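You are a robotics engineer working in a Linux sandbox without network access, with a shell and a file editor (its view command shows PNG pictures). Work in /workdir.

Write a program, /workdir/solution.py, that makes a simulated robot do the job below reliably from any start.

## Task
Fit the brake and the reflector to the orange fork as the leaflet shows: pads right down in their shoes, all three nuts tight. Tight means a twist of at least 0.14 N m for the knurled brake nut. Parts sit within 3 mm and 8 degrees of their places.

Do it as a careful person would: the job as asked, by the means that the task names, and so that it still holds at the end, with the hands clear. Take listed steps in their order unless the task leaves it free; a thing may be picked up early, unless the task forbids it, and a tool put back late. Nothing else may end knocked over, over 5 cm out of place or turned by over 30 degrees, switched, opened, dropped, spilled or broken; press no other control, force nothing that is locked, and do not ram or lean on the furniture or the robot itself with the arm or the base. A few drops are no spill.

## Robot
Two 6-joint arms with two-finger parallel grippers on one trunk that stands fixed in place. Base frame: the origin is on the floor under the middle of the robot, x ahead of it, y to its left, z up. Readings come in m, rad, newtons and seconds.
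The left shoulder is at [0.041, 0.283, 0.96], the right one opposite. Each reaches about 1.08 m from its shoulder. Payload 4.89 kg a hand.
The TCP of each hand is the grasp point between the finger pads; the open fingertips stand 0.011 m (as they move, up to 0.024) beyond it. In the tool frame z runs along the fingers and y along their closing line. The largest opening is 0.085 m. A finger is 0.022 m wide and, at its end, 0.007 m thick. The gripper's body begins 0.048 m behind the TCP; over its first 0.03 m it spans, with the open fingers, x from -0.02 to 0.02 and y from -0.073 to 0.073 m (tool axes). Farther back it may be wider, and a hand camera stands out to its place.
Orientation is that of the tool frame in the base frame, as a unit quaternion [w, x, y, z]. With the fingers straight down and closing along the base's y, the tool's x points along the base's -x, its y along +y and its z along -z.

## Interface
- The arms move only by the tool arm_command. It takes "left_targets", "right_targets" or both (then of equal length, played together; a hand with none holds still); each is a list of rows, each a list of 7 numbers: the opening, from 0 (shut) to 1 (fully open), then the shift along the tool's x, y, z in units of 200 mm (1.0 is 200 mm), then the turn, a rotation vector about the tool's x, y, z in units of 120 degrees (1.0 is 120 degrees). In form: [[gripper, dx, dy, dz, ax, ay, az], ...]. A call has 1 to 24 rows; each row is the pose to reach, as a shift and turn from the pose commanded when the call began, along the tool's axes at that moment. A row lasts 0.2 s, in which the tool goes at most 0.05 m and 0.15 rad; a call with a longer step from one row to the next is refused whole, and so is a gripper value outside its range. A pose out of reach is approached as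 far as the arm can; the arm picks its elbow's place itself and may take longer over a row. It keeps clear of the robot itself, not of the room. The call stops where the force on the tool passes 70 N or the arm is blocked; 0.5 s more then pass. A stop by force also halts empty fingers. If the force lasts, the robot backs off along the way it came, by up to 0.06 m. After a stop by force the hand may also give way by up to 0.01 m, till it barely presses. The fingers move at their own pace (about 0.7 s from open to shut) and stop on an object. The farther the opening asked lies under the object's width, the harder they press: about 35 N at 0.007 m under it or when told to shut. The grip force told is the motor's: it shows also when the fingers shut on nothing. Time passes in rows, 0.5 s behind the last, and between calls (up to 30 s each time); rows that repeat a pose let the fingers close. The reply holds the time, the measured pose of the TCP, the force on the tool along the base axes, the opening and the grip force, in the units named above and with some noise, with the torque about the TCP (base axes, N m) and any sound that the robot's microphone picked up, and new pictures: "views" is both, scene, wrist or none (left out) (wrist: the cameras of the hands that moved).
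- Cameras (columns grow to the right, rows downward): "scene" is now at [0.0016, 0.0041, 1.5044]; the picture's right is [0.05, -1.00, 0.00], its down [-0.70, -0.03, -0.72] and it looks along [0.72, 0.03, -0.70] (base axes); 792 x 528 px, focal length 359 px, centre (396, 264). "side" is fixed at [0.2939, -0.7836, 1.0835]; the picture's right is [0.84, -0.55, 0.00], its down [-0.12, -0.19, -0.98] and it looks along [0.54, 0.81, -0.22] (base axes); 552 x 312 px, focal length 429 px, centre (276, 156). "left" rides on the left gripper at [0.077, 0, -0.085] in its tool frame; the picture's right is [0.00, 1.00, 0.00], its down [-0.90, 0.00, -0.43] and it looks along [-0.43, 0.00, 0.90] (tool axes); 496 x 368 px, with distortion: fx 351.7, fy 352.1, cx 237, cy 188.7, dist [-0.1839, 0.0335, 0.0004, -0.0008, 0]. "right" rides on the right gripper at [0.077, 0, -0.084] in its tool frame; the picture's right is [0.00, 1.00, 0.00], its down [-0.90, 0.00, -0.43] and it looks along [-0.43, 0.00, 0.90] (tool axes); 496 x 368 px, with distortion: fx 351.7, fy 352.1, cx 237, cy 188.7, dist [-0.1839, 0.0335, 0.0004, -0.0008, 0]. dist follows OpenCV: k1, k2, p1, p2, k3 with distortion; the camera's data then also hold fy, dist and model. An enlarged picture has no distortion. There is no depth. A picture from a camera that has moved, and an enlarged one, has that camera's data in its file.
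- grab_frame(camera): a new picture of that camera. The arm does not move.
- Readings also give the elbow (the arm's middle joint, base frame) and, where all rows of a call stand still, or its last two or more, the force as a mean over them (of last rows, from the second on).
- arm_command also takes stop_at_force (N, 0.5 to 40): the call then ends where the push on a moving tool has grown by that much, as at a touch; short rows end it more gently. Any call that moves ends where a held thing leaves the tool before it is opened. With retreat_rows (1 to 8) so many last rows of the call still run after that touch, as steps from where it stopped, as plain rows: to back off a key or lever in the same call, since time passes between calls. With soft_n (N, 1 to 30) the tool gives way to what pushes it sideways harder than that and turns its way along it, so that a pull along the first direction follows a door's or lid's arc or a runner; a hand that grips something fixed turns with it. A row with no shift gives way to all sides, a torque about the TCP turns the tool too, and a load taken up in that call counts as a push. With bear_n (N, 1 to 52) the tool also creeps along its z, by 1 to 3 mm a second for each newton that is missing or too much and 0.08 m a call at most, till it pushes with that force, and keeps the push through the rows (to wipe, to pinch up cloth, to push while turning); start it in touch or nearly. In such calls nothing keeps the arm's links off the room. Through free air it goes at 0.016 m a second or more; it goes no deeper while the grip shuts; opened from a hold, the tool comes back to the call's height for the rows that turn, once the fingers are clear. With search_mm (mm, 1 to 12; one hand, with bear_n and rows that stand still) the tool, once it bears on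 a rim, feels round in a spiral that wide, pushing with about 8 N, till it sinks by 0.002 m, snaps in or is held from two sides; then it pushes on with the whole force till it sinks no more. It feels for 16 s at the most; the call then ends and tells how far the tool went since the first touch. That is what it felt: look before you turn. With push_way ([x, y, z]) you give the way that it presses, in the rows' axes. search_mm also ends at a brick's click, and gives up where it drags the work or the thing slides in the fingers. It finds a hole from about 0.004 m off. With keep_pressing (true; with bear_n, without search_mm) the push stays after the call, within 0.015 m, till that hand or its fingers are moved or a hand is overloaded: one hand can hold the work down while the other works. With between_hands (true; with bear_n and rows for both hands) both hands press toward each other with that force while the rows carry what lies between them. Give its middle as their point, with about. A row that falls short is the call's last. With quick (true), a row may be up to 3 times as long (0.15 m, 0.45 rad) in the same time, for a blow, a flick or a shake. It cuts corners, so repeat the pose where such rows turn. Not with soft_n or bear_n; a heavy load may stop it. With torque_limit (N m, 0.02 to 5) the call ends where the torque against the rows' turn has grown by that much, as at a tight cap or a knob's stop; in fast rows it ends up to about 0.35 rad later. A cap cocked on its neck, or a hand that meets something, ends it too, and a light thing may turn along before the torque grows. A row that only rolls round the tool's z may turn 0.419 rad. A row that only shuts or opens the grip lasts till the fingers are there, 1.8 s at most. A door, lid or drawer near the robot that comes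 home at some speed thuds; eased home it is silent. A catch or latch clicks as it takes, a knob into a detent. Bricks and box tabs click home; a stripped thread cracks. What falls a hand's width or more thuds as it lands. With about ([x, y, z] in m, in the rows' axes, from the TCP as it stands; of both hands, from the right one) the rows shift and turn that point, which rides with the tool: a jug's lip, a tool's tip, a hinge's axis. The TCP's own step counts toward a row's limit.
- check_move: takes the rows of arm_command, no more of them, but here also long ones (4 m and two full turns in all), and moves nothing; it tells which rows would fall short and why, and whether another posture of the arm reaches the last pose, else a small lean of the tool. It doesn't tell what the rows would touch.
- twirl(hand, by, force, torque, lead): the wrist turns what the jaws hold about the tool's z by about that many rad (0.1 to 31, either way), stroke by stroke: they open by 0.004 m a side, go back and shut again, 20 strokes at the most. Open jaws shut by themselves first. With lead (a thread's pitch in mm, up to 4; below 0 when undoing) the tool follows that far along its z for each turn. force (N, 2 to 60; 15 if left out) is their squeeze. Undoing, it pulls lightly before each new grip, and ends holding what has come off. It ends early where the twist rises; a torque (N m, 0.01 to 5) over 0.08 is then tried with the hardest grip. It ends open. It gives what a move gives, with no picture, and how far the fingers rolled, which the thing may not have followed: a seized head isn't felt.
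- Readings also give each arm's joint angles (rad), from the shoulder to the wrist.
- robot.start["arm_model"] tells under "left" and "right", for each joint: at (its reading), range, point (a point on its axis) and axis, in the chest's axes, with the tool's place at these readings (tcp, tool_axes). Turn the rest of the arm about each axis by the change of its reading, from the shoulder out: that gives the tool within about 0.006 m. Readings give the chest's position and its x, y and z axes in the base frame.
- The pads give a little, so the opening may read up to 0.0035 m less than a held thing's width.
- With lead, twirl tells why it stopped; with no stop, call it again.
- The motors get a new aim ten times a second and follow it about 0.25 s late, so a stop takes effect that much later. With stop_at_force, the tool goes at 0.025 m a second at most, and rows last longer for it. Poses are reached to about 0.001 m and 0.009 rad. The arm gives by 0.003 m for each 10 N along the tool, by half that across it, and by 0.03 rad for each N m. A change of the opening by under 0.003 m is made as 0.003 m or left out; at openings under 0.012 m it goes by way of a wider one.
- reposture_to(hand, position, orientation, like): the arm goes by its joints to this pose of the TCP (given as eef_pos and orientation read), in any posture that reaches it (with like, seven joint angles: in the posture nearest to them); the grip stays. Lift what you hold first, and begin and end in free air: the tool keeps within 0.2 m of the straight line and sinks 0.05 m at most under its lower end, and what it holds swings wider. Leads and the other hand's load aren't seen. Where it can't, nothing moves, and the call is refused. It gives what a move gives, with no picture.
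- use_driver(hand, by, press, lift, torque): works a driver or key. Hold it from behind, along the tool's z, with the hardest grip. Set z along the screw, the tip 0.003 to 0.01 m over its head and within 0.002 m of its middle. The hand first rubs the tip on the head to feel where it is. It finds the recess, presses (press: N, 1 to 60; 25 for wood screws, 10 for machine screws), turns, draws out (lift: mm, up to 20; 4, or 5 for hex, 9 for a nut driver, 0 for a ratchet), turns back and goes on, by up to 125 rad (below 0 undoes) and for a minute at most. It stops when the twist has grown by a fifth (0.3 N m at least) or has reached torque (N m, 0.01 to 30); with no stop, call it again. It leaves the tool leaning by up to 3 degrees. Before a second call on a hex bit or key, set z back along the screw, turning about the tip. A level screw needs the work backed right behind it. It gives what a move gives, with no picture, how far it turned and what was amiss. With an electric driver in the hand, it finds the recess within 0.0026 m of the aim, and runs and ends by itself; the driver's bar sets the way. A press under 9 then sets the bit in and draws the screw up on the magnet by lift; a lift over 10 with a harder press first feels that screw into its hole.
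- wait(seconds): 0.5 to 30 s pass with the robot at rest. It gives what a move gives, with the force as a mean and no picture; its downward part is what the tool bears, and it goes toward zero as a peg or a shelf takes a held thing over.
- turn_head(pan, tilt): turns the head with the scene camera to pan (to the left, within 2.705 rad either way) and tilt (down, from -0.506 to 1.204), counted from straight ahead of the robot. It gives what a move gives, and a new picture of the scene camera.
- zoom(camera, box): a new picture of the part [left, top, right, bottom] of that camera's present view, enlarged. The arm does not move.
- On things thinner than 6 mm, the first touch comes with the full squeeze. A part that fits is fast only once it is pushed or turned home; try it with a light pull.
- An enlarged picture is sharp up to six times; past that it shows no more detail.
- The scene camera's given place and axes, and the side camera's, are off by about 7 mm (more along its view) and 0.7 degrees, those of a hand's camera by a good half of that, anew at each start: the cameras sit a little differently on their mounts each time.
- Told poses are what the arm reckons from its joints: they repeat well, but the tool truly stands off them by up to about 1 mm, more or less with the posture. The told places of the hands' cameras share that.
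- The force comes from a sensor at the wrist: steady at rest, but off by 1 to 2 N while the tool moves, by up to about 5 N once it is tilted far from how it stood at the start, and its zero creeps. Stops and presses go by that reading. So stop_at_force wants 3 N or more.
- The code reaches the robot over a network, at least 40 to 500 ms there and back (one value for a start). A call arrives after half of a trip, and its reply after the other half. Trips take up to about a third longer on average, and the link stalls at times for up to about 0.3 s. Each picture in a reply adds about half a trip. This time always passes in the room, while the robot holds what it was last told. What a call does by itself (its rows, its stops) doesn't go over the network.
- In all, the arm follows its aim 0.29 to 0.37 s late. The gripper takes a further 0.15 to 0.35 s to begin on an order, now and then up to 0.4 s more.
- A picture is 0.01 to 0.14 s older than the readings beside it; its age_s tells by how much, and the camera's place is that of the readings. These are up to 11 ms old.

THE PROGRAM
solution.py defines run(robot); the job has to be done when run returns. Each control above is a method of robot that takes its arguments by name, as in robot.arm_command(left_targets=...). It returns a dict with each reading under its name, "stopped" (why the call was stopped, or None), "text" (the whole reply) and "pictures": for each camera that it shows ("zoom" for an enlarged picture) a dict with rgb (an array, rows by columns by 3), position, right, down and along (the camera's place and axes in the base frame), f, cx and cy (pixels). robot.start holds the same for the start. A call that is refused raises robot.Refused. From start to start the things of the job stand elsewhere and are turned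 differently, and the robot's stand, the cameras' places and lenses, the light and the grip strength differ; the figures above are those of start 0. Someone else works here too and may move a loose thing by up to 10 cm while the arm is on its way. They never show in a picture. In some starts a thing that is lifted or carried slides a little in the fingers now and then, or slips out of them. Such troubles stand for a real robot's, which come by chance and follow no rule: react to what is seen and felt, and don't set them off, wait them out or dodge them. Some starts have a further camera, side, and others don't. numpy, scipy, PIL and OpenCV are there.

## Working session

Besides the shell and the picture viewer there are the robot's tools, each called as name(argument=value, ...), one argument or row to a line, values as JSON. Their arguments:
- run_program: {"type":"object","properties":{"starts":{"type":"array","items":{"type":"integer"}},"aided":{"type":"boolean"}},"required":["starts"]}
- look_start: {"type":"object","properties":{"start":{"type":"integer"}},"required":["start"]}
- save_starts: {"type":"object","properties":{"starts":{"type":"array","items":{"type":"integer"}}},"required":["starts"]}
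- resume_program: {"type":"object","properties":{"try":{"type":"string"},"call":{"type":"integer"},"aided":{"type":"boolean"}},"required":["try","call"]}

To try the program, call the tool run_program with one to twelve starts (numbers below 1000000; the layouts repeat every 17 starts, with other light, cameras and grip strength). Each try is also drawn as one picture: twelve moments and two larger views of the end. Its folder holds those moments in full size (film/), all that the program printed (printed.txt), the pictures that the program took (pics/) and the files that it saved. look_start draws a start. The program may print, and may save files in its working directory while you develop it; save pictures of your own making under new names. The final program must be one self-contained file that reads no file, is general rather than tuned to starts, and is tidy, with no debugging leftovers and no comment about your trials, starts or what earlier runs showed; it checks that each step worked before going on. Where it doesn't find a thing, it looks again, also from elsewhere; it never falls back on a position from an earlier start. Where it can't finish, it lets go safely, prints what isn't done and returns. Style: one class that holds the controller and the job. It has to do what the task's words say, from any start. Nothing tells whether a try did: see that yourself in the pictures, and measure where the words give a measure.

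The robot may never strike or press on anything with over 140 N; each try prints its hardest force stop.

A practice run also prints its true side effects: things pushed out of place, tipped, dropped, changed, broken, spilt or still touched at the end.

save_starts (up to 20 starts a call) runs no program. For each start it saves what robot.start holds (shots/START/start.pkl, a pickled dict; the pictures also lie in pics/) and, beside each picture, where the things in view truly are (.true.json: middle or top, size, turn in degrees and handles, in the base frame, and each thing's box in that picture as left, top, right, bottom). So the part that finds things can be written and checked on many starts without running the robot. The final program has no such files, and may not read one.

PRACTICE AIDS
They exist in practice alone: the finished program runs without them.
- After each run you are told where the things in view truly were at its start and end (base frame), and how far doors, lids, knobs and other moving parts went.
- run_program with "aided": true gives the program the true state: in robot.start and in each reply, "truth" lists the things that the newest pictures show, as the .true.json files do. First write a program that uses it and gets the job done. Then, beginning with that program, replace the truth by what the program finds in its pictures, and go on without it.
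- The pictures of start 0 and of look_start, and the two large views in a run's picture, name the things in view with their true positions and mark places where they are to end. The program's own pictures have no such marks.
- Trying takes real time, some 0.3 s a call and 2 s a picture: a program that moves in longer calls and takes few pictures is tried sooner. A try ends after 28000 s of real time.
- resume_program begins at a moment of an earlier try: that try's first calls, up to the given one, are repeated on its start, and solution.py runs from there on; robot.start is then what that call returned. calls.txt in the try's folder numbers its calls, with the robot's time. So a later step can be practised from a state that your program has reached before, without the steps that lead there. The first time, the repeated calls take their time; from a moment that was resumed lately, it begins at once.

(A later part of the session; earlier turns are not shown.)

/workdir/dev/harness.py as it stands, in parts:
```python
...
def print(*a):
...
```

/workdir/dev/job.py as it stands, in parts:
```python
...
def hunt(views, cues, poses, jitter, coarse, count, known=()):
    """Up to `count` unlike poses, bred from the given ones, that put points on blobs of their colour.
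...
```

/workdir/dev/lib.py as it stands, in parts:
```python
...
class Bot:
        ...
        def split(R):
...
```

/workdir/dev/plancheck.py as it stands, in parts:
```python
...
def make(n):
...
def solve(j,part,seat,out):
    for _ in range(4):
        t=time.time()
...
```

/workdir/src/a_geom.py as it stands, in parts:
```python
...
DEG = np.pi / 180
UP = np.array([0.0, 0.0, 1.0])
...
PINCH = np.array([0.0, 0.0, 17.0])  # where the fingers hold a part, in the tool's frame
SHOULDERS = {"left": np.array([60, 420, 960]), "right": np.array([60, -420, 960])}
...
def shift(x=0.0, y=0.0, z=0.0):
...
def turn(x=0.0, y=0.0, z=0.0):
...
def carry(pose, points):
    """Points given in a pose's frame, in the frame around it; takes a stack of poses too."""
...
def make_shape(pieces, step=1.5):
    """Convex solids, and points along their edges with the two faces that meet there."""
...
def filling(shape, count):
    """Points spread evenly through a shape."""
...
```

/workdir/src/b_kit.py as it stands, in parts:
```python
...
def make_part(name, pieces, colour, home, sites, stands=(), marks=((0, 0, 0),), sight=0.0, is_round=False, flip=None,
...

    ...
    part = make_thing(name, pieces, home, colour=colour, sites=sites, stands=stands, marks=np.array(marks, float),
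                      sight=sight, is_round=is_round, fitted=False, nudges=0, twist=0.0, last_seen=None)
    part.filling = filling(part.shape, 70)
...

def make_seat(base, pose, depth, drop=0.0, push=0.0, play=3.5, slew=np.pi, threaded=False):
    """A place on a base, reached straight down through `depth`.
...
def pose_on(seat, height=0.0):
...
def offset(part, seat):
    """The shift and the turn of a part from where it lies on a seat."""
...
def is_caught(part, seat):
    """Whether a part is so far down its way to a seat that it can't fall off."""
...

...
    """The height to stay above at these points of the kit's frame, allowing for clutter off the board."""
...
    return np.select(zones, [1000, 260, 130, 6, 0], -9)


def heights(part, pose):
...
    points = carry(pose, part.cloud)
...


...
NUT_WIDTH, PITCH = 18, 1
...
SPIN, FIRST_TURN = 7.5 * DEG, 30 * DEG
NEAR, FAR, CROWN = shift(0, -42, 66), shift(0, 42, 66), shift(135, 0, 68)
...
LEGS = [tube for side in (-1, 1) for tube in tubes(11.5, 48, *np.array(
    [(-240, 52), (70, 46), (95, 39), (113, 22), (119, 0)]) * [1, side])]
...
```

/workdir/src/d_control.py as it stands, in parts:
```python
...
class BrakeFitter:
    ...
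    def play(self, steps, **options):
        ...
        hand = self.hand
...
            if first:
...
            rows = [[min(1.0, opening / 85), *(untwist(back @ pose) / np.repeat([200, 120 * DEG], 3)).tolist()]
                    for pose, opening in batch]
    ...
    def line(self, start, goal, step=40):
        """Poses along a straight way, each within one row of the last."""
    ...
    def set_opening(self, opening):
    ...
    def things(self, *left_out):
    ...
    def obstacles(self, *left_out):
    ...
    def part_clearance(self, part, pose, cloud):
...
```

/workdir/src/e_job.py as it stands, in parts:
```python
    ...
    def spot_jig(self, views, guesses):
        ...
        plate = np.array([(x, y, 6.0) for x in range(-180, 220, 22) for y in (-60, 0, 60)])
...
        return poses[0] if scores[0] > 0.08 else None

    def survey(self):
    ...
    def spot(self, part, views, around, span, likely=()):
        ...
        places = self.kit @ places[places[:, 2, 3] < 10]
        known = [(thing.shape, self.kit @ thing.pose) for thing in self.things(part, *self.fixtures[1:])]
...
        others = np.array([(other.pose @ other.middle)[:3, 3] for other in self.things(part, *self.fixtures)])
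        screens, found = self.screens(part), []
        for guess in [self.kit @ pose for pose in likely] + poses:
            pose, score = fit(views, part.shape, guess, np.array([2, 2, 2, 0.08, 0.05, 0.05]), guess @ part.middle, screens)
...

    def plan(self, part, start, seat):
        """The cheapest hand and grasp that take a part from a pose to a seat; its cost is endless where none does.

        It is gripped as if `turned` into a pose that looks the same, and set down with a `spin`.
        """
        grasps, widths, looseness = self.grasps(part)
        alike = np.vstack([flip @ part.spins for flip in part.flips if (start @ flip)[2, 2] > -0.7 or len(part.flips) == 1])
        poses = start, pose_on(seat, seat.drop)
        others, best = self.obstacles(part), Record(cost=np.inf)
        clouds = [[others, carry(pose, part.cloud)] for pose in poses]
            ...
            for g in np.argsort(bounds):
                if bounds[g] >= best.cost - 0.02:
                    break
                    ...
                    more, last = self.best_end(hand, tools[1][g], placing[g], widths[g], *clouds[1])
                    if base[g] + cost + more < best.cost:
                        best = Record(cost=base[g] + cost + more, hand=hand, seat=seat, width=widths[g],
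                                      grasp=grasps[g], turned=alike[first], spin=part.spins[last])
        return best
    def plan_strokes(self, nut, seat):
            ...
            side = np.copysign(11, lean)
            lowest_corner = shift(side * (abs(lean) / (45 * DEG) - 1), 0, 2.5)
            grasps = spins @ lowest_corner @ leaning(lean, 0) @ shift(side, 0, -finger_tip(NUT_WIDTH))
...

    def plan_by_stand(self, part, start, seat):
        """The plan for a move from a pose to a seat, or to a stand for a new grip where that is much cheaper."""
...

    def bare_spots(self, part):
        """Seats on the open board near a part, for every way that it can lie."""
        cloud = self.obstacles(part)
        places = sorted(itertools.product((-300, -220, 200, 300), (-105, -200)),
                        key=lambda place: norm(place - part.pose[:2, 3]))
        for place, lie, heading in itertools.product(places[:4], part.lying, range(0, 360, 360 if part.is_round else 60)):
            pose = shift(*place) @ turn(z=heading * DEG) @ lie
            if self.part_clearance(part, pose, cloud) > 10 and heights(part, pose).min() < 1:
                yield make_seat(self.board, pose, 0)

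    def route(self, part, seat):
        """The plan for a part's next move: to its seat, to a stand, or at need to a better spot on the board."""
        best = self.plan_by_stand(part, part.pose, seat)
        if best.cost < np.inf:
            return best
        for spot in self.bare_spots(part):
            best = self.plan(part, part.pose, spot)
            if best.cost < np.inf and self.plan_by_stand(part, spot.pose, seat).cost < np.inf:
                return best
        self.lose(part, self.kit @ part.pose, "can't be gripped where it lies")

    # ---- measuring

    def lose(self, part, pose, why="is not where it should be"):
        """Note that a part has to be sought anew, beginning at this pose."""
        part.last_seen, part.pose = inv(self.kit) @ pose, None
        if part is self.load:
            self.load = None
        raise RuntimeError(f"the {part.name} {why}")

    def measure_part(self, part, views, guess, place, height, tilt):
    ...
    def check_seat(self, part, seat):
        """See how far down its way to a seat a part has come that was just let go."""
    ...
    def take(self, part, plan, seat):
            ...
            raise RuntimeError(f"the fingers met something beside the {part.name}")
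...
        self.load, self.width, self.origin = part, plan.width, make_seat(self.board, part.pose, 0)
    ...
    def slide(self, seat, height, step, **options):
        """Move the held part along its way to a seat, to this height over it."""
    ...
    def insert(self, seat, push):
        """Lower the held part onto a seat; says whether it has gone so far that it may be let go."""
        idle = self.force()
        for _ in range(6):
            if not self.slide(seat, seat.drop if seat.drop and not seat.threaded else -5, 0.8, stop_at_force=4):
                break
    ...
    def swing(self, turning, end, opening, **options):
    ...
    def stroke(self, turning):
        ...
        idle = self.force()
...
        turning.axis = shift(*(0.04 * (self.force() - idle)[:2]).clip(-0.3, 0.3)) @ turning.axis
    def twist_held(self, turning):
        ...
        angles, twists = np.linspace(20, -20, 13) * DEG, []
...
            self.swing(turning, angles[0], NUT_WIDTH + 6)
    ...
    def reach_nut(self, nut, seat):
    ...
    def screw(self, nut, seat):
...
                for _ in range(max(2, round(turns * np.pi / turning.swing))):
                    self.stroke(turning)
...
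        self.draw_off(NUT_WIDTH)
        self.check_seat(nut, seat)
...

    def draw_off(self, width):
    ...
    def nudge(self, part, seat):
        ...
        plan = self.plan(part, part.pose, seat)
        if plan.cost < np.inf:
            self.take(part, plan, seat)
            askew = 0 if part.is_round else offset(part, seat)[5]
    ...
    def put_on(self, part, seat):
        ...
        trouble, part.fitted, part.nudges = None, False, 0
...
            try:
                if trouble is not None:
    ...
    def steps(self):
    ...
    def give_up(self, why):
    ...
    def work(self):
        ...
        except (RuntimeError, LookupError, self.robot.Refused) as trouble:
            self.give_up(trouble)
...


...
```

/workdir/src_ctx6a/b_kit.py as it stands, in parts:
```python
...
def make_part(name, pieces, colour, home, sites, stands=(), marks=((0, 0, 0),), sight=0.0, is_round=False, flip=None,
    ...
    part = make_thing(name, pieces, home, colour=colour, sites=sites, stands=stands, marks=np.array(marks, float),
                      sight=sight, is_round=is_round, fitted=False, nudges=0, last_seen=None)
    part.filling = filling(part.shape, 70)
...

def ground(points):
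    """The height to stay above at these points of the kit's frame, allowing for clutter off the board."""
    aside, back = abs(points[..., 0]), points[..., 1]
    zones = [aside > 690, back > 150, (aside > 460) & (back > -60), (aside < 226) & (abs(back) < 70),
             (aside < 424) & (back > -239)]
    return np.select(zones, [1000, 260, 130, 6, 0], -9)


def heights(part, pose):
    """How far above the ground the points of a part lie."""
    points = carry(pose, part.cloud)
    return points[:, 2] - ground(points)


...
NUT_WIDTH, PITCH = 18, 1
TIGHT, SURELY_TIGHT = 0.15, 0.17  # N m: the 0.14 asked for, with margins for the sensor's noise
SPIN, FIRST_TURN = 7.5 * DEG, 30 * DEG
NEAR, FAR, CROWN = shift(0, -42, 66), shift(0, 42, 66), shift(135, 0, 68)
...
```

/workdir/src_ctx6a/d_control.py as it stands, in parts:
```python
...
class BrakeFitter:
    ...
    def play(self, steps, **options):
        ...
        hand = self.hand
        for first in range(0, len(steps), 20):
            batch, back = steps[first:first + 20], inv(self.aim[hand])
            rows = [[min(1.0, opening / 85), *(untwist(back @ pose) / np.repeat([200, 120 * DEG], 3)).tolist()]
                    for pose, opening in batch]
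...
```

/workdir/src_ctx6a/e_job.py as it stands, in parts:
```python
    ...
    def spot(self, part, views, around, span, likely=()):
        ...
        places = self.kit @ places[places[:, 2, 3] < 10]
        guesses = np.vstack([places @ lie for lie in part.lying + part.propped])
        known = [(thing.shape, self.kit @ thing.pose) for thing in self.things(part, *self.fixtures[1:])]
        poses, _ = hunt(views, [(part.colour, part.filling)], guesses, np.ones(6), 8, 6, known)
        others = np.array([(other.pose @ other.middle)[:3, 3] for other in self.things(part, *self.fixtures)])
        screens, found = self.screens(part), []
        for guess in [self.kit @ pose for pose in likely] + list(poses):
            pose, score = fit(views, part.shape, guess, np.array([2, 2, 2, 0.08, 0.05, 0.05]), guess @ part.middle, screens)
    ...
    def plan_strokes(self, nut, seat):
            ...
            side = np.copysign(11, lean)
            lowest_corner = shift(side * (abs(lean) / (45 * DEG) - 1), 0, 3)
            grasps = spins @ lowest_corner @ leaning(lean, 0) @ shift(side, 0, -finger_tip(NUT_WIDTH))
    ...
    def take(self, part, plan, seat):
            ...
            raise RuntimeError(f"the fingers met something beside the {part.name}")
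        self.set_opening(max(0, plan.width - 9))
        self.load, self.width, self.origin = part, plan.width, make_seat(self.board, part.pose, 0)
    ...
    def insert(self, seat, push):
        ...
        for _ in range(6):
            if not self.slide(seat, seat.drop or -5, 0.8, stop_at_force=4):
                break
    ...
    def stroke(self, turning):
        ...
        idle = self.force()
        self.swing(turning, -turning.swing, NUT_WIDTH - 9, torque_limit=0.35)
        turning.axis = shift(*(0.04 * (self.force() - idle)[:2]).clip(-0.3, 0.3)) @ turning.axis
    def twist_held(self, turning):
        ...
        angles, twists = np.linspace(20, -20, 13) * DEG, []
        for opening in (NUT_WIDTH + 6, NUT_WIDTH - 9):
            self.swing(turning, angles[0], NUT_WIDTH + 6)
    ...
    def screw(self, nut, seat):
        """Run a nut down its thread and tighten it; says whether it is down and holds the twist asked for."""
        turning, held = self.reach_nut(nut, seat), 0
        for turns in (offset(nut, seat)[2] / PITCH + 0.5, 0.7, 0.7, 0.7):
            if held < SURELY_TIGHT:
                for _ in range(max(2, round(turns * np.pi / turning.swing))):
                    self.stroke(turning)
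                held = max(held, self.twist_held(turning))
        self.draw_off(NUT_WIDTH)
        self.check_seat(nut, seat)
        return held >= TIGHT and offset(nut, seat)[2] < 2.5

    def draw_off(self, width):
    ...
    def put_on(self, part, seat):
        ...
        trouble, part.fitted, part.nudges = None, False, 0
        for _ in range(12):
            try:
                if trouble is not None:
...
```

View /tmp/m.png

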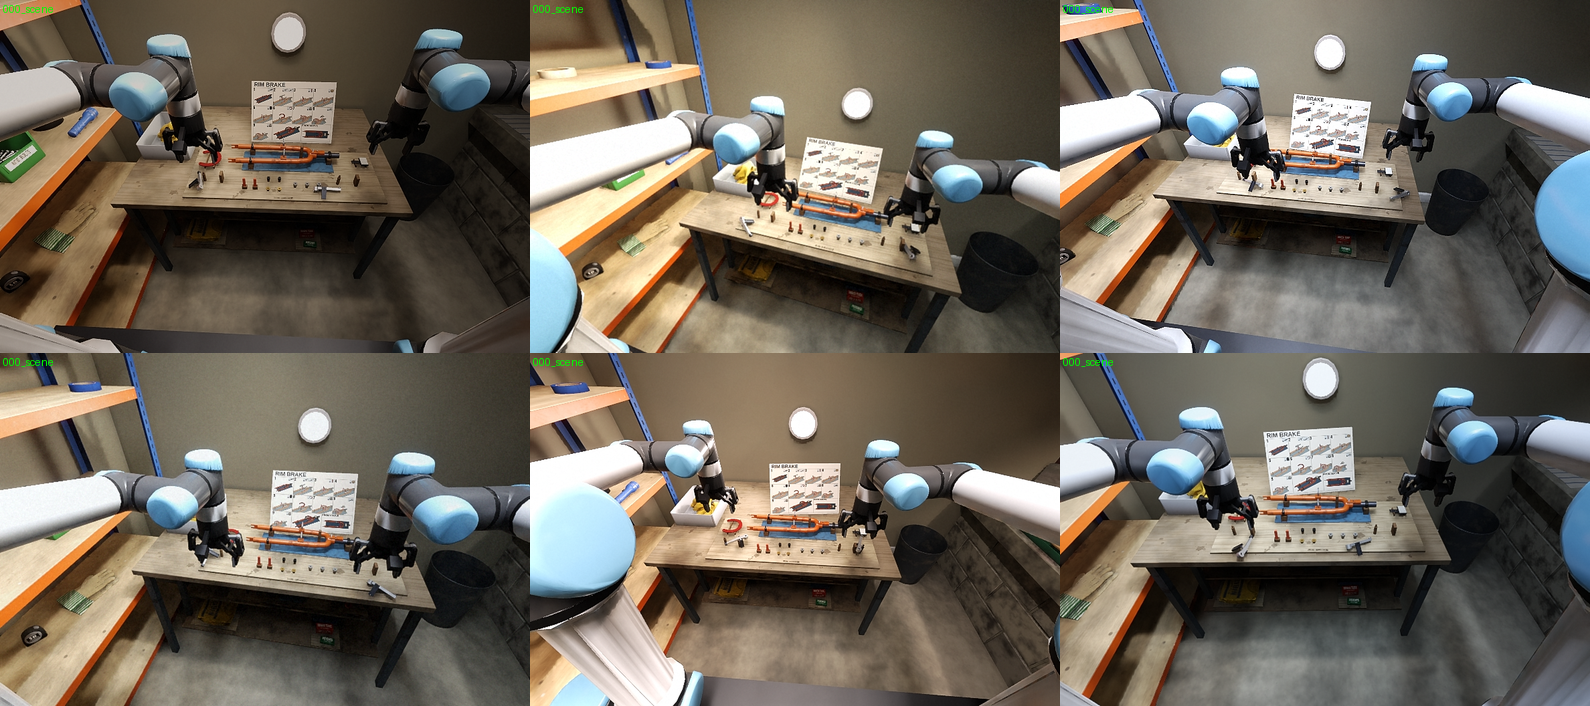

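```bash
cd /workdir; python3 - <<'E'
import re
def sub(f,a,b):
    s=open(f).read();assert s.count(a)==1,(f,a,s.count(a));open(f,'w').write(s.replace(a,b))
sub('src/b_kit.py','''def ground(points):
    """The height to stay above at these points of the kit's frame, allowing for clutter off the board."""
    aside, back = abs(points[..., 0]), points[..., 1]
    zones = [aside > 690, back > 150, (aside > 460) & (back > -60), (aside < 226) & (abs(back) < 70),
             (aside < 424) & (back > -239)]
    return np.select(zones, [1000, 260, 130, 6, 0], -9)


def heights(part, pose):
    """How far above the ground the points of a part lie."""
    points = carry(pose, part.cloud)
    return points[:, 2] - ground(points)
''','''def ground(points, margin=4):
    """The height to stay above at these points of the kit's frame, allowing for clutter off the board."""
    x, y = points[..., 0], points[..., 1]
    on_plate, on_board = ((abs(x - x0) < half_x + margin) & (abs(y - y0) < half_y + margin)
                          for x0, y0, half_x, half_y in ((17, 0, 208, 68), (0, -75, 420, 160)))
    zones = [abs(x - 110) > 800, y > 150, (abs(x) > 460) & (y > -60), on_plate, on_board]
    return np.select(zones, [1000, 260, 130, 6, 0], -9)


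def heights(part, pose):
    """How far above the ground the points of a part lie, with the benefit of the doubt near an edge."""
    points = carry(pose, part.cloud)
    return points[:, 2] - ground(points, -3)
''')
sub('src/b_kit.py','''TIGHT, SURELY_TIGHT = 0.15, 0.17  # N m: the 0.14 asked for, with margins for the sensor's noise
''','''TIGHT, SURELY_TIGHT = 0.14, 0.165  # N m: the twist asked for, and the same with a margin for the sensor's noise
''')
sub('src/b_kit.py','fitted=False, nudges=0, last_seen=None)','fitted=False, nudges=0, twist=0.0, last_seen=None)')
sub('src/d_control.py','''        for first in range(0, len(steps), 20):
            batch, back = steps[first:first + 20], inv(self.aim[hand])
''','''        for first in range(0, len(steps), 18):
            batch, back = steps[first:first + 18], inv(self.aim[hand])
            if first:
                batch = [(pose, self.opening[hand]) for pose in self.line(self.aim[hand], batch[0][0], 48)[:-1]] + batch
''')
sub('src/e_job.py','self.set_opening(max(0, plan.width - 9))','self.set_opening(0)')
sub('src/e_job.py','self.slide(seat, seat.drop or -5, 0.8, stop_at_force=4)','self.slide(seat, seat.drop if seat.drop and not seat.threaded else -5, 0.8, stop_at_force=4)')
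sub('src/e_job.py','self.swing(turning, -turning.swing, NUT_WIDTH - 9, torque_limit=0.35)','self.swing(turning, -turning.swing, 0, torque_limit=0.45)')
sub('src/e_job.py','for opening in (NUT_WIDTH + 6, NUT_WIDTH - 9):','for opening in (NUT_WIDTH + 6, 0):')
sub('src/e_job.py','''        """Run a nut down its thread and tighten it; says whether it is down and holds the twist asked for."""
        turning, held = self.reach_nut(nut, seat), 0
        for turns in (offset(nut, seat)[2] / PITCH + 0.5, 0.7, 0.7, 0.7):
            if held < SURELY_TIGHT:
                for _ in range(max(2, round(turns * np.pi / turning.swing))):
                    self.stroke(turning)
                held = max(held, self.twist_held(turning))
        self.draw_off(NUT_WIDTH)
        self.check_seat(nut, seat)
        return held >= TIGHT and offset(nut, seat)[2] < 2.5
''','''        """Run a nut down its thread and tighten it with the hardest grip; says whether it is down and fast."""
        turning = self.reach_nut(nut, seat)
        for turns in (offset(nut, seat)[2] / PITCH + 0.7, 1.2, 1.2):
            if nut.twist < SURELY_TIGHT:
                for _ in range(max(2, round(turns * np.pi / turning.swing))):
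                    self.stroke(turning)
                nut.twist = max(nut.twist, self.twist_held(turning))
        self.draw_off(NUT_WIDTH)
        self.check_seat(nut, seat)
        return nut.twist > 0.7 * TIGHT and offset(nut, seat)[2] < 2.5
''')
sub('src/e_job.py','''            self.give_up(trouble)
''','''            self.give_up(trouble)
        for nut in self.nuts:
            if nut.fitted and nut.twist < TIGHT:
                print(f"A nut may not be tight: the fingers slipped on it at {nut.twist:.3f} N m.")
''')
sub('src/e_job.py','''        guesses = np.vstack([places @ lie for lie in part.lying + part.propped])
        known = [(thing.shape, self.kit @ thing.pose) for thing in self.things(part, *self.fixtures[1:])]
        poses, _ = hunt(views, [(part.colour, part.filling)], guesses, np.ones(6), 8, 6, known)
''','''        known = [(thing.shape, self.kit @ thing.pose) for thing in self.things(part, *self.fixtures[1:])]
        poses = [pose for lies, jitter in ((part.lying, LEVEL), (part.lying + part.propped, np.ones(6)))
                 for pose in hunt(views, [(part.colour, part.filling)], np.vstack([places @ lie for lie in lies]),
                                  jitter, 8, 5, known)[0]]
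''')
sub('src/e_job.py','for pose in likely] + list(poses):','for pose in likely] + poses:')
sub('src/e_job.py','''        poses, scores = hunt(views, [("orange", filling(make_shape(LEGS), 90)), ("blue", plate)], guesses,
                             np.array([1, 1, 0, 0, 0, 1]), 20, 1)
''','''        poses, scores = hunt(views, [("orange", filling(make_shape(LEGS), 90)), ("blue", plate)], guesses, LEVEL, 20, 1)
''')
sub('src/a_geom.py','''PINCH = ''','''LEVEL = np.array([1, 1, 0, 0, 0, 1])  # the shifts and turns that are open to a thing on a table
PINCH = ''')
sub('src/e_job.py','for _ in range(12):\n            try:','for _ in range(18):\n            try:')
sub('src/e_job.py','shift(side * (abs(lean) / (45 * DEG) - 1), 0, 3)','shift(side * (abs(lean) / (45 * DEG) - 1), 0, 2.5)')
E
dev/make.sh dev/full.py
cat > dev/dropcheck.py <<'E'
from plancheck import *
def one(a):
    n,k,seed=a;rng=np.random.default_rng(seed*1000+k*17+n);j=make(n);st=j.steps()
    for part,seat in st[:k]: part.pose=pose_on(seat)
    part,seat=st[k];home=part.pose[:2,3].copy();li=seed%len(part.lying)
    while 1:
        xy=home+(pose_on(seat)[:2,3]-home)*rng.uniform(0,.4)+rng.normal(size=2)*25
        P=shift(*xy)@turn(z=rng.uniform(0,6.3))@part.lying[li]
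        if j.part_clearance(part,P,j.obstacles(part))>3 and abs(heights(part,P).min())<1: break
    part.pose=P;L=[];t=time.time();ok=solve(j,part,seat,L.append)
    head=f'{"ok  " if ok else "FAIL"} L{n} k{k} s{seed} {part.name} lie{li} at {np.round(xy)} hd {np.degrees(np.arctan2(*(P@inv(part.lying[li]))[1::-1,0])):.0f} steps {len(L)} {time.time()-t:.0f}s'
    return head+' | '+' > '.join(' '.join(l[14:].split()[:4]) for l in L)
if __name__=='__main__':
    from multiprocessing import Pool
    ev=lambda s:list(map(int,s.split(',')))
    for r in Pool(2).imap(one,list(itertools.product(ev(sys.argv[1]),ev(sys.argv[2]),range(int(sys.argv[3]))))): print(r,flush=True)
E
cd dev; OMP_NUM_THREADS=1 timeout 560 python3 dropcheck.py 2,11 0,1,2,4,6,8,10,11,13 4
```

```text
ok   L2 k0 s0 clamp arm lie0 at [ 265. -196.] hd 20 steps 1 0s | 2.08 l w18 fork
FAIL L2 k0 s1 clamp arm lie1 at [ 223. -181.] hd 141 steps 1 9s | NO GRIP 9s
FAIL L2 k0 s2 clamp arm lie2 at [ 243. -159.] hd 62 steps 1 1s | NO GRIP 1s
ok   L2 k0 s3 clamp arm lie0 at [ 285. -218.] hd 32 steps 1 0s | 1.02 l w18 fork
ok   L2 k1 s0 cradle arm lie0 at [-247. -169.] hd -16 steps 1 2s | 4.72 l w18 fork
ok   L2 k1 s1 cradle arm lie1 at [-313. -188.] hd -61 steps 3 4s | 2.05 l w18 board > 2.63 l w23 rest > 0.94 l w23 fork
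FAIL L2 k1 s2 cradle arm lie2 at [-300. -185.] hd -10 steps 1 1s | NO GRIP 1s
FAIL L2 k1 s3 cradle arm lie0 at [-220.  -86.] hd -115 steps 1 6s | NO GRIP 6s
ok   L2 k2 s0 pad lie0 at [-108. -113.] hd -44 steps 2 5s | 3.58 l w12.0 board > 7.73 r w12.0 clamp
ok   L2 k2 s1 pad lie1 at [-148. -133.] hd 15 steps 3 4s | 6.86 l w7.9 board > 6.78 l w7.9 pocket > 1.12 l w12.0 clamp
FAIL L2 k2 s2 pad lie2 at [-101.  -96.] hd 98 steps 1 15s | NO GRIP 15s
ok   L2 k2 s3 pad lie0 at [-147. -132.] hd -84 steps 2 1s | 7.52 r w12.0 pocket > 1.97 l w12.0 clamp
ok   L2 k4 s0 pad lie0 at [-122. -129.] hd -12 steps 2 1s | 7.43 r w12.0 pocket > 1.27 l w12.0 cradle
ok   L2 k4 s1 pad lie1 at [-133. -138.] hd -130 steps 3 4s | 5.37 l w7.9 board > 6.77 l w7.9 pocket > 1.07 l w12.0 cradle
ok   L2 k4 s2 pad lie2 at [-142. -114.] hd -173 steps 2 1s | 2.95 r w12.0 pocket > 1.30 l w7.9 cradle
ok   L2 k4 s3 pad lie0 at [ -70. -156.] hd 127 steps 3 2s | 7.85 l w12.0 board > 7.49 r w12.0 pocket > 1.27 l w12.0 cradle
ok   L2 k6 s0 washer lie0 at [-54. -96.] hd 149 steps 1 5s | 6.13 l w18 fork
ok   L2 k6 s1 washer lie0 at [ -48. -175.] hd -18 steps 1 6s | 6.13 l w18 fork
ok   L2 k6 s2 washer lie0 at [ -73. -102.] hd -5 steps 1 6s | 6.13 l w18 fork
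ok   L2 k6 s3 washer lie0 at [ -47. -168.] hd -118 steps 1 6s | 6.13 l w18 fork
ok   L2 k8 s0 sleeve lie0 at [-20. -80.] hd 61 steps 1 2s | 1.07 r w14 fork
ok   L2 k8 s1 sleeve lie1 at [-57. -89.] hd 59 steps 1 2s | 3.93 l w14 fork
ok   L2 k8 s2 sleeve lie0 at [-50. -95.] hd -113 steps 1 1s | 0.49 l w14 fork
ok   L2 k8 s3 sleeve lie1 at [ -31. -100.] hd 141 steps 2 5s | 3.44 l w14 peg > 0.59 l w14 fork
ok   L2 k10 s0 booster lie0 at [-234.   11.] hd -34 steps 1 1s | 2.46 l w18.5 fork
ok   L2 k10 s1 booster lie0 at [-249.  -23.] hd -3 steps 1 1s | 2.12 l w18.5 fork
ok   L2 k10 s2 booster lie0 at [-267.  -27.] hd 87 steps 1 2s | 6.67 l w18.5 fork
ok   L2 k10 s3 booster lie0 at [-259.   60.] hd -133 steps 2 2s | 1.31 l w18.5 board > 1.40 l w18.5 fork
ok   L2 k11 s0 nut lie0 at [ 43. -95.] hd -61 steps 1 1s | 0.53 l w18 fork
ok   L2 k11 s1 nut lie1 at [  43. -116.] hd 165 steps 1 1s | 2.03 l w18 fork
ok   L2 k11 s2 nut lie0 at [  11. -164.] hd -127 steps 1 1s | 0.53 l w18 fork
ok   L2 k11 s3 nut lie1 at [ 52. -85.] hd -150 steps 1 1s | 2.03 l w18 fork
ok   L2 k13 s0 reflector lie0 at [290.   4.] hd -126 steps 2 4s | 1.86 r w36 board > 1.82 r w52 fork
FAIL L2 k13 s1 reflector lie1 at [310. -39.] hd 117 steps 1 4s | NO GRIP 4s
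ok   L2 k13 s2 reflector lie2 at [317.  -2.] hd -110 steps 2 1s | 0.97 r w36 board > 2.36 r w36 fork
FAIL L2 k13 s3 reflector lie3 at [299.  14.] hd -20 steps 1 2s | NO GRIP 2s
ok   L11 k0 s0 clamp arm lie0 at [ 253. -176.] hd 47 steps 1 0s | 1.05 r w18 fork
FAIL L11 k0 s1 clamp arm lie1 at [ 261. -222.] hd 30 steps 1 10s | NO GRIP 10s
FAIL L11 k0 s2 clamp arm lie2 at [ 212. -163.] hd -35 steps 1 1s | NO GRIP 1s
ok   L11 k0 s3 clamp arm lie0 at [ 256. -210.] hd -171 steps 1 0s | 1.05 r w18 fork
ok   L11 k1 s0 cradle arm lie0 at [-259.  -93.] hd 12 steps 2 1s | 1.43 l w18 rest > 1.45 l w23 fork
ok   L11 k1 s1 cradle arm lie1 at [-262.  -27.] hd -86 steps 3 5s | 2.96 l w18 board > 2.63 l w23 rest > 1.41 l w23 fork
FAIL L11 k1 s2 cradle arm lie2 at [-254. -102.] hd 173 steps 1 1s | NO GRIP 1s
ok   L11 k1 s3 cradle arm lie0 at [-264.  -62.] hd 18 steps 2 1s | 1.26 l w18 rest > 1.45 l w23 fork
ok   L11 k2 s0 pad lie0 at [-136. -127.] hd -67 steps 2 1s | 3.58 l w12.0 board > 7.98 r w12.0 clamp
ok   L11 k2 s1 pad lie1 at [-115. -108.] hd 39 steps 3 5s | 6.85 l w7.9 board > 6.77 l w7.9 pocket > 2.34 r w12.0 clamp
FAIL L11 k2 s2 pad lie2 at [-111. -141.] hd -141 steps 1 13s | NO GRIP 13s
ok   L11 k2 s3 pad lie0 at [-106.  -99.] hd 43 steps 2 1s | 6.87 r w12.0 pocket > 2.14 r w12.0 clamp
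ok   L11 k4 s0 pad lie0 at [-115. -215.] hd 135 steps 3 1s | 6.87 r w12.0 pocket > 0.35 l w7.9 pocket > 1.78 r w12.0 cradle
ok   L11 k4 s1 pad lie1 at [ -69. -167.] hd -75 steps 2 1s | 6.93 l w7.9 pocket > 1.78 r w12.0 cradle
ok   L11 k4 s2 pad lie2 at [ -97. -118.] hd -7 steps 2 1s | 2.80 r w12.0 pocket > 1.58 r w12.0 cradle
ok   L11 k4 s3 pad lie0 at [-104. -109.] hd 49 steps 4 2s | 3.58 l w12.0 board > 7.84 r w12.0 pocket > 0.35 l w7.9 pocket > 1.78 r w12.0 cradle
ok   L11 k6 s0 washer lie0 at [  8. -81.] hd 62 steps 1 5s | 6.67 l w18 fork
ok   L11 k6 s1 washer lie0 at [ -32. -119.] hd 79 steps 1 5s | 6.67 l w18 fork
ok   L11 k6 s2 washer lie0 at [ -53. -155.] hd -95 steps 1 5s | 6.67 l w18 fork
ok   L11 k6 s3 washer lie0 at [ -71. -159.] hd -87 steps 1 5s | 6.67 l w18 fork
ok   L11 k8 s0 sleeve lie0 at [-120.  -86.] hd 45 steps 1 0s | 0.57 l w14 fork
ok   L11 k8 s1 sleeve lie1 at [-71. -87.] hd 96 steps 3 13s | 2.26 l w14 board > 2.24 l w14 peg > 0.82 l w14 fork
ok   L11 k8 s2 sleeve lie0 at [-71. -92.] hd -19 steps 1 0s | 0.57 l w14 fork
ok   L11 k8 s3 sleeve lie1 at [-100.  -92.] hd -36 steps 1 1s | 4.01 l w14 fork
ok   L11 k10 s0 booster lie0 at [-274.   -4.] hd 112 steps 2 3s | 2.56 l w18.5 board > 1.36 r w18.5 fork
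ok   L11 k10 s1 booster lie0 at [-237.   49.] hd -77 steps 1 0s | 3.21 l w18.5 fork
ok   L11 k10 s2 booster lie0 at [-263.   63.] hd 82 steps 2 2s | 3.66 l w18.5 board > 1.36 r w18.5 fork
ok   L11 k10 s3 booster lie0 at [-277.   -3.] hd 144 steps 2 2s | 2.22 l w18.5 board > 1.36 r w18.5 fork
ok   L11 k11 s0 nut lie0 at [ 39. -86.] hd 65 steps 1 1s | 1.18 l w18 fork
ok   L11 k11 s1 nut lie1 at [ 67. -81.] hd 33 steps 1 2s | 2.62 l w18 fork
ok   L11 k11 s2 nut lie0 at [  42. -117.] hd -114 steps 1 1s | 1.18 l w18 fork
ok   L11 k11 s3 nut lie1 at [ -2. -95.] hd 174 steps 1 1s | 2.31 l w18 fork
ok   L11 k13 s0 reflector lie0 at [298. -20.] hd 97 steps 1 0s | 4.65 r w36 fork
FAIL L11 k13 s1 reflector lie1 at [291.  27.] hd -81 steps 1 2s | NO GRIP 2s
FAIL L11 k13 s2 reflector lie2 at [330.  -3.] hd -85 steps 1 2s | NO GRIP 2s
FAIL L11 k13 s3 reflector lie3 at [268. -10.] hd 146 steps 1 2s | NO GRIP 2s
```

```bash
cd /workdir; python3 - <<'E'
s=open('src/e_job.py').read()
a=s.index('    def plan_by_stand(');b=s.index('    # ---- measuring')
s=s[:a]+'''    def bare_spots(self, part):
        """Seats on the open board for a part, one for each way that it can lie and point."""
        cloud = self.obstacles(part)
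        places = sorted(itertools.product((-290, -230, 200, 300), (-120, -195)),
                        key=lambda place: norm(np.subtract(place, (part.pose @ part.middle)[:2, 3])))
        for lie in part.lying:
            for heading in range(0, 360, 360 if part.is_round and lie[2, 2] > 0.5 else 45):
                poses = (shift(*place) @ turn(z=heading * DEG) @ lie for place in places)
                free = (pose for pose in poses if self.part_clearance(part, pose, cloud) > 14)
                yield from (make_seat(self.board, pose, 0) for pose in itertools.islice(free, 1))

    def route(self, part, seat):
        """The first move on a part's cheapest way to its seat, which may lead over stands and spots for new grips."""
        stands = [stand for stand in part.stands
                  if not any(is_caught(other, stand) for other in self.things(part, *self.fixtures))]
        stops = [Record(seat=stop, pose=pose_on(stop), cost=np.inf) for stop in (*stands, *self.bare_spots(part))]
        here, goal = Record(pose=part.pose, cost=0.0, first=None), Record(seat=seat, cost=np.inf)
        while here is not None and here.cost < goal.cost:
            stops = [stop for stop in stops if stop is not here]
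            for stop in (goal, *stops):
                spent = here.cost + REGRIP_COST * (stop is not goal)
                plan = self.plan(part, here.pose, stop.seat, min(stop.cost, goal.cost - 0.5 * (stop is not goal)) - spent)
                if plan is not None:
                    stop.cost, stop.first = spent + plan.cost, here.first or plan
            here = min(stops, key=lambda stop: stop.cost, default=None)
        if goal.cost == np.inf:
            self.lose(part, self.kit @ part.pose, "can't be gripped where it lies")
        return goal.first

'''+s[b:]
def sub(a,b):
    global s;assert s.count(a)==1,(a,s.count(a));s=s.replace(a,b)
sub('''    def plan(self, part, start, seat):
        """The cheapest hand and grasp that take a part from a pose to a seat; its cost is endless where none does.
''','''    def plan(self, part, start, seat, limit=np.inf):
        """The cheapest hand and grasp that take a part from a pose to a seat, or None if all cost more than the limit.
''')
sub('''        grasps, widths, looseness = self.grasps(part)
        alike''','''        if limit < 0.1:
            return None
        grasps, widths, looseness = self.grasps(part)
        alike''')
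sub('others, best = self.obstacles(part), Record(cost=np.inf)','others, best = self.obstacles(part), None')
sub('if bounds[g] >= best.cost - 0.02:','if bounds[g] >= limit - 0.02:')
sub('''                    if base[g] + cost + more < best.cost:
                        best = Record(cost=base[g] + cost + more, hand=hand, seat=seat, width=widths[g],
''','''                    if base[g] + cost + more < limit:
                        limit = base[g] + cost + more
                        best = Record(cost=limit, hand=hand, seat=seat, width=widths[g],
''')
sub('        if plan.cost < np.inf:\n            self.take','        if plan is not None:\n            self.take')
open('src/e_job.py','w').write(s)
s=open('src/b_kit.py').read()
sub('SPIN, FIRST_TURN =','REGRIP_COST = 2\nSPIN, FIRST_TURN =')
open('src/b_kit.py','w').write(s)
s=open('dev/plancheck.py').read()
sub('for _ in range(4):','for _ in range(6):')
open('dev/plancheck.py','w').write(s)
E
dev/make.sh dev/full.py; cd dev; cat > /tmp/d.py <<'E'
import sys;sys.path.insert(0,'/workdir/dev')
from plancheck import *
import cProfile,pstats
j=make(2);part,seat=j.steps()[1];j.arms[0].pose=pose_on(j.steps()[0][1])
part.pose=shift(-290,-195)@turn(z=0)@part.lying[2]
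S=list(j.bare_spots(part));print(len(S))
def f():
  for a in S[16:]:
    print(np.round(a.pose[:2,3]),' '.join('%4.1f'%(p.cost if p else 0) for p in [j.plan(part,a.pose,b) for b in S[:16]]))
cProfile.run('f()','/tmp/p');pstats.Stats('/tmp/p').sort_stats('cumtime').print_stats(12)
E
OMP_NUM_THREADS=1 python3 /tmp/d.py | cut -c1-150
```

```text
18
[-225. -158.]  0.0  0.0  0.0  0.0  0.0  0.0  0.0  0.0  0.0  0.0  0.0  0.0  0.0  0.0  0.0  0.0
[-312. -165.]  0.0  0.0  0.0  0.0  0.0  0.0  0.0  0.0  0.0  0.0  0.0  0.0  0.0  0.0  0.0  0.0
Sun Jan  3 17:02:47 2027    /tmp/p

         1218438 function calls (1218434 primitive calls) in 2.009 seconds

   Ordered by: cumulative time
   List reduced from 203 to 12 due to restriction <12>

   ncalls  tottime  percall  cumtime  percall filename:lineno(function)
        1    0.000    0.000    2.009    2.009 {built-in method builtins.exec}
        1    0.000    0.000    2.009    2.009 <string>:1(<module>)
        1    0.007    0.007    2.009    2.009 /tmp/d.py:7(f)
       32    0.083    0.003    2.001    0.063 /workdir/dev/job.py:1018(plan)
       32    0.042    0.001    1.379    0.043 /workdir/dev/job.py:998(grasps)
      384    0.008    0.000    0.756    0.002 /workdir/dev/job.py:206(fingers)
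      384    0.163    0.000    0.672    0.002 /workdir/dev/job.py:136(make_shape)
      128    0.038    0.000    0.511    0.004 /workdir/dev/job.py:965(strain)
      256    0.002    0.000    0.461    0.002 /workdir/dev/job.py:96(reach)
      256    0.089    0.000    0.458    0.002 /workdir/dev/job.py:88(posture)
    31716    0.346    0.000    0.346    0.000 {method 'reduce' of 'numpy.ufunc' objects}
      384    0.144    0.000    0.298    0.001 /workdir/dev/job.py:181(hidden)
```

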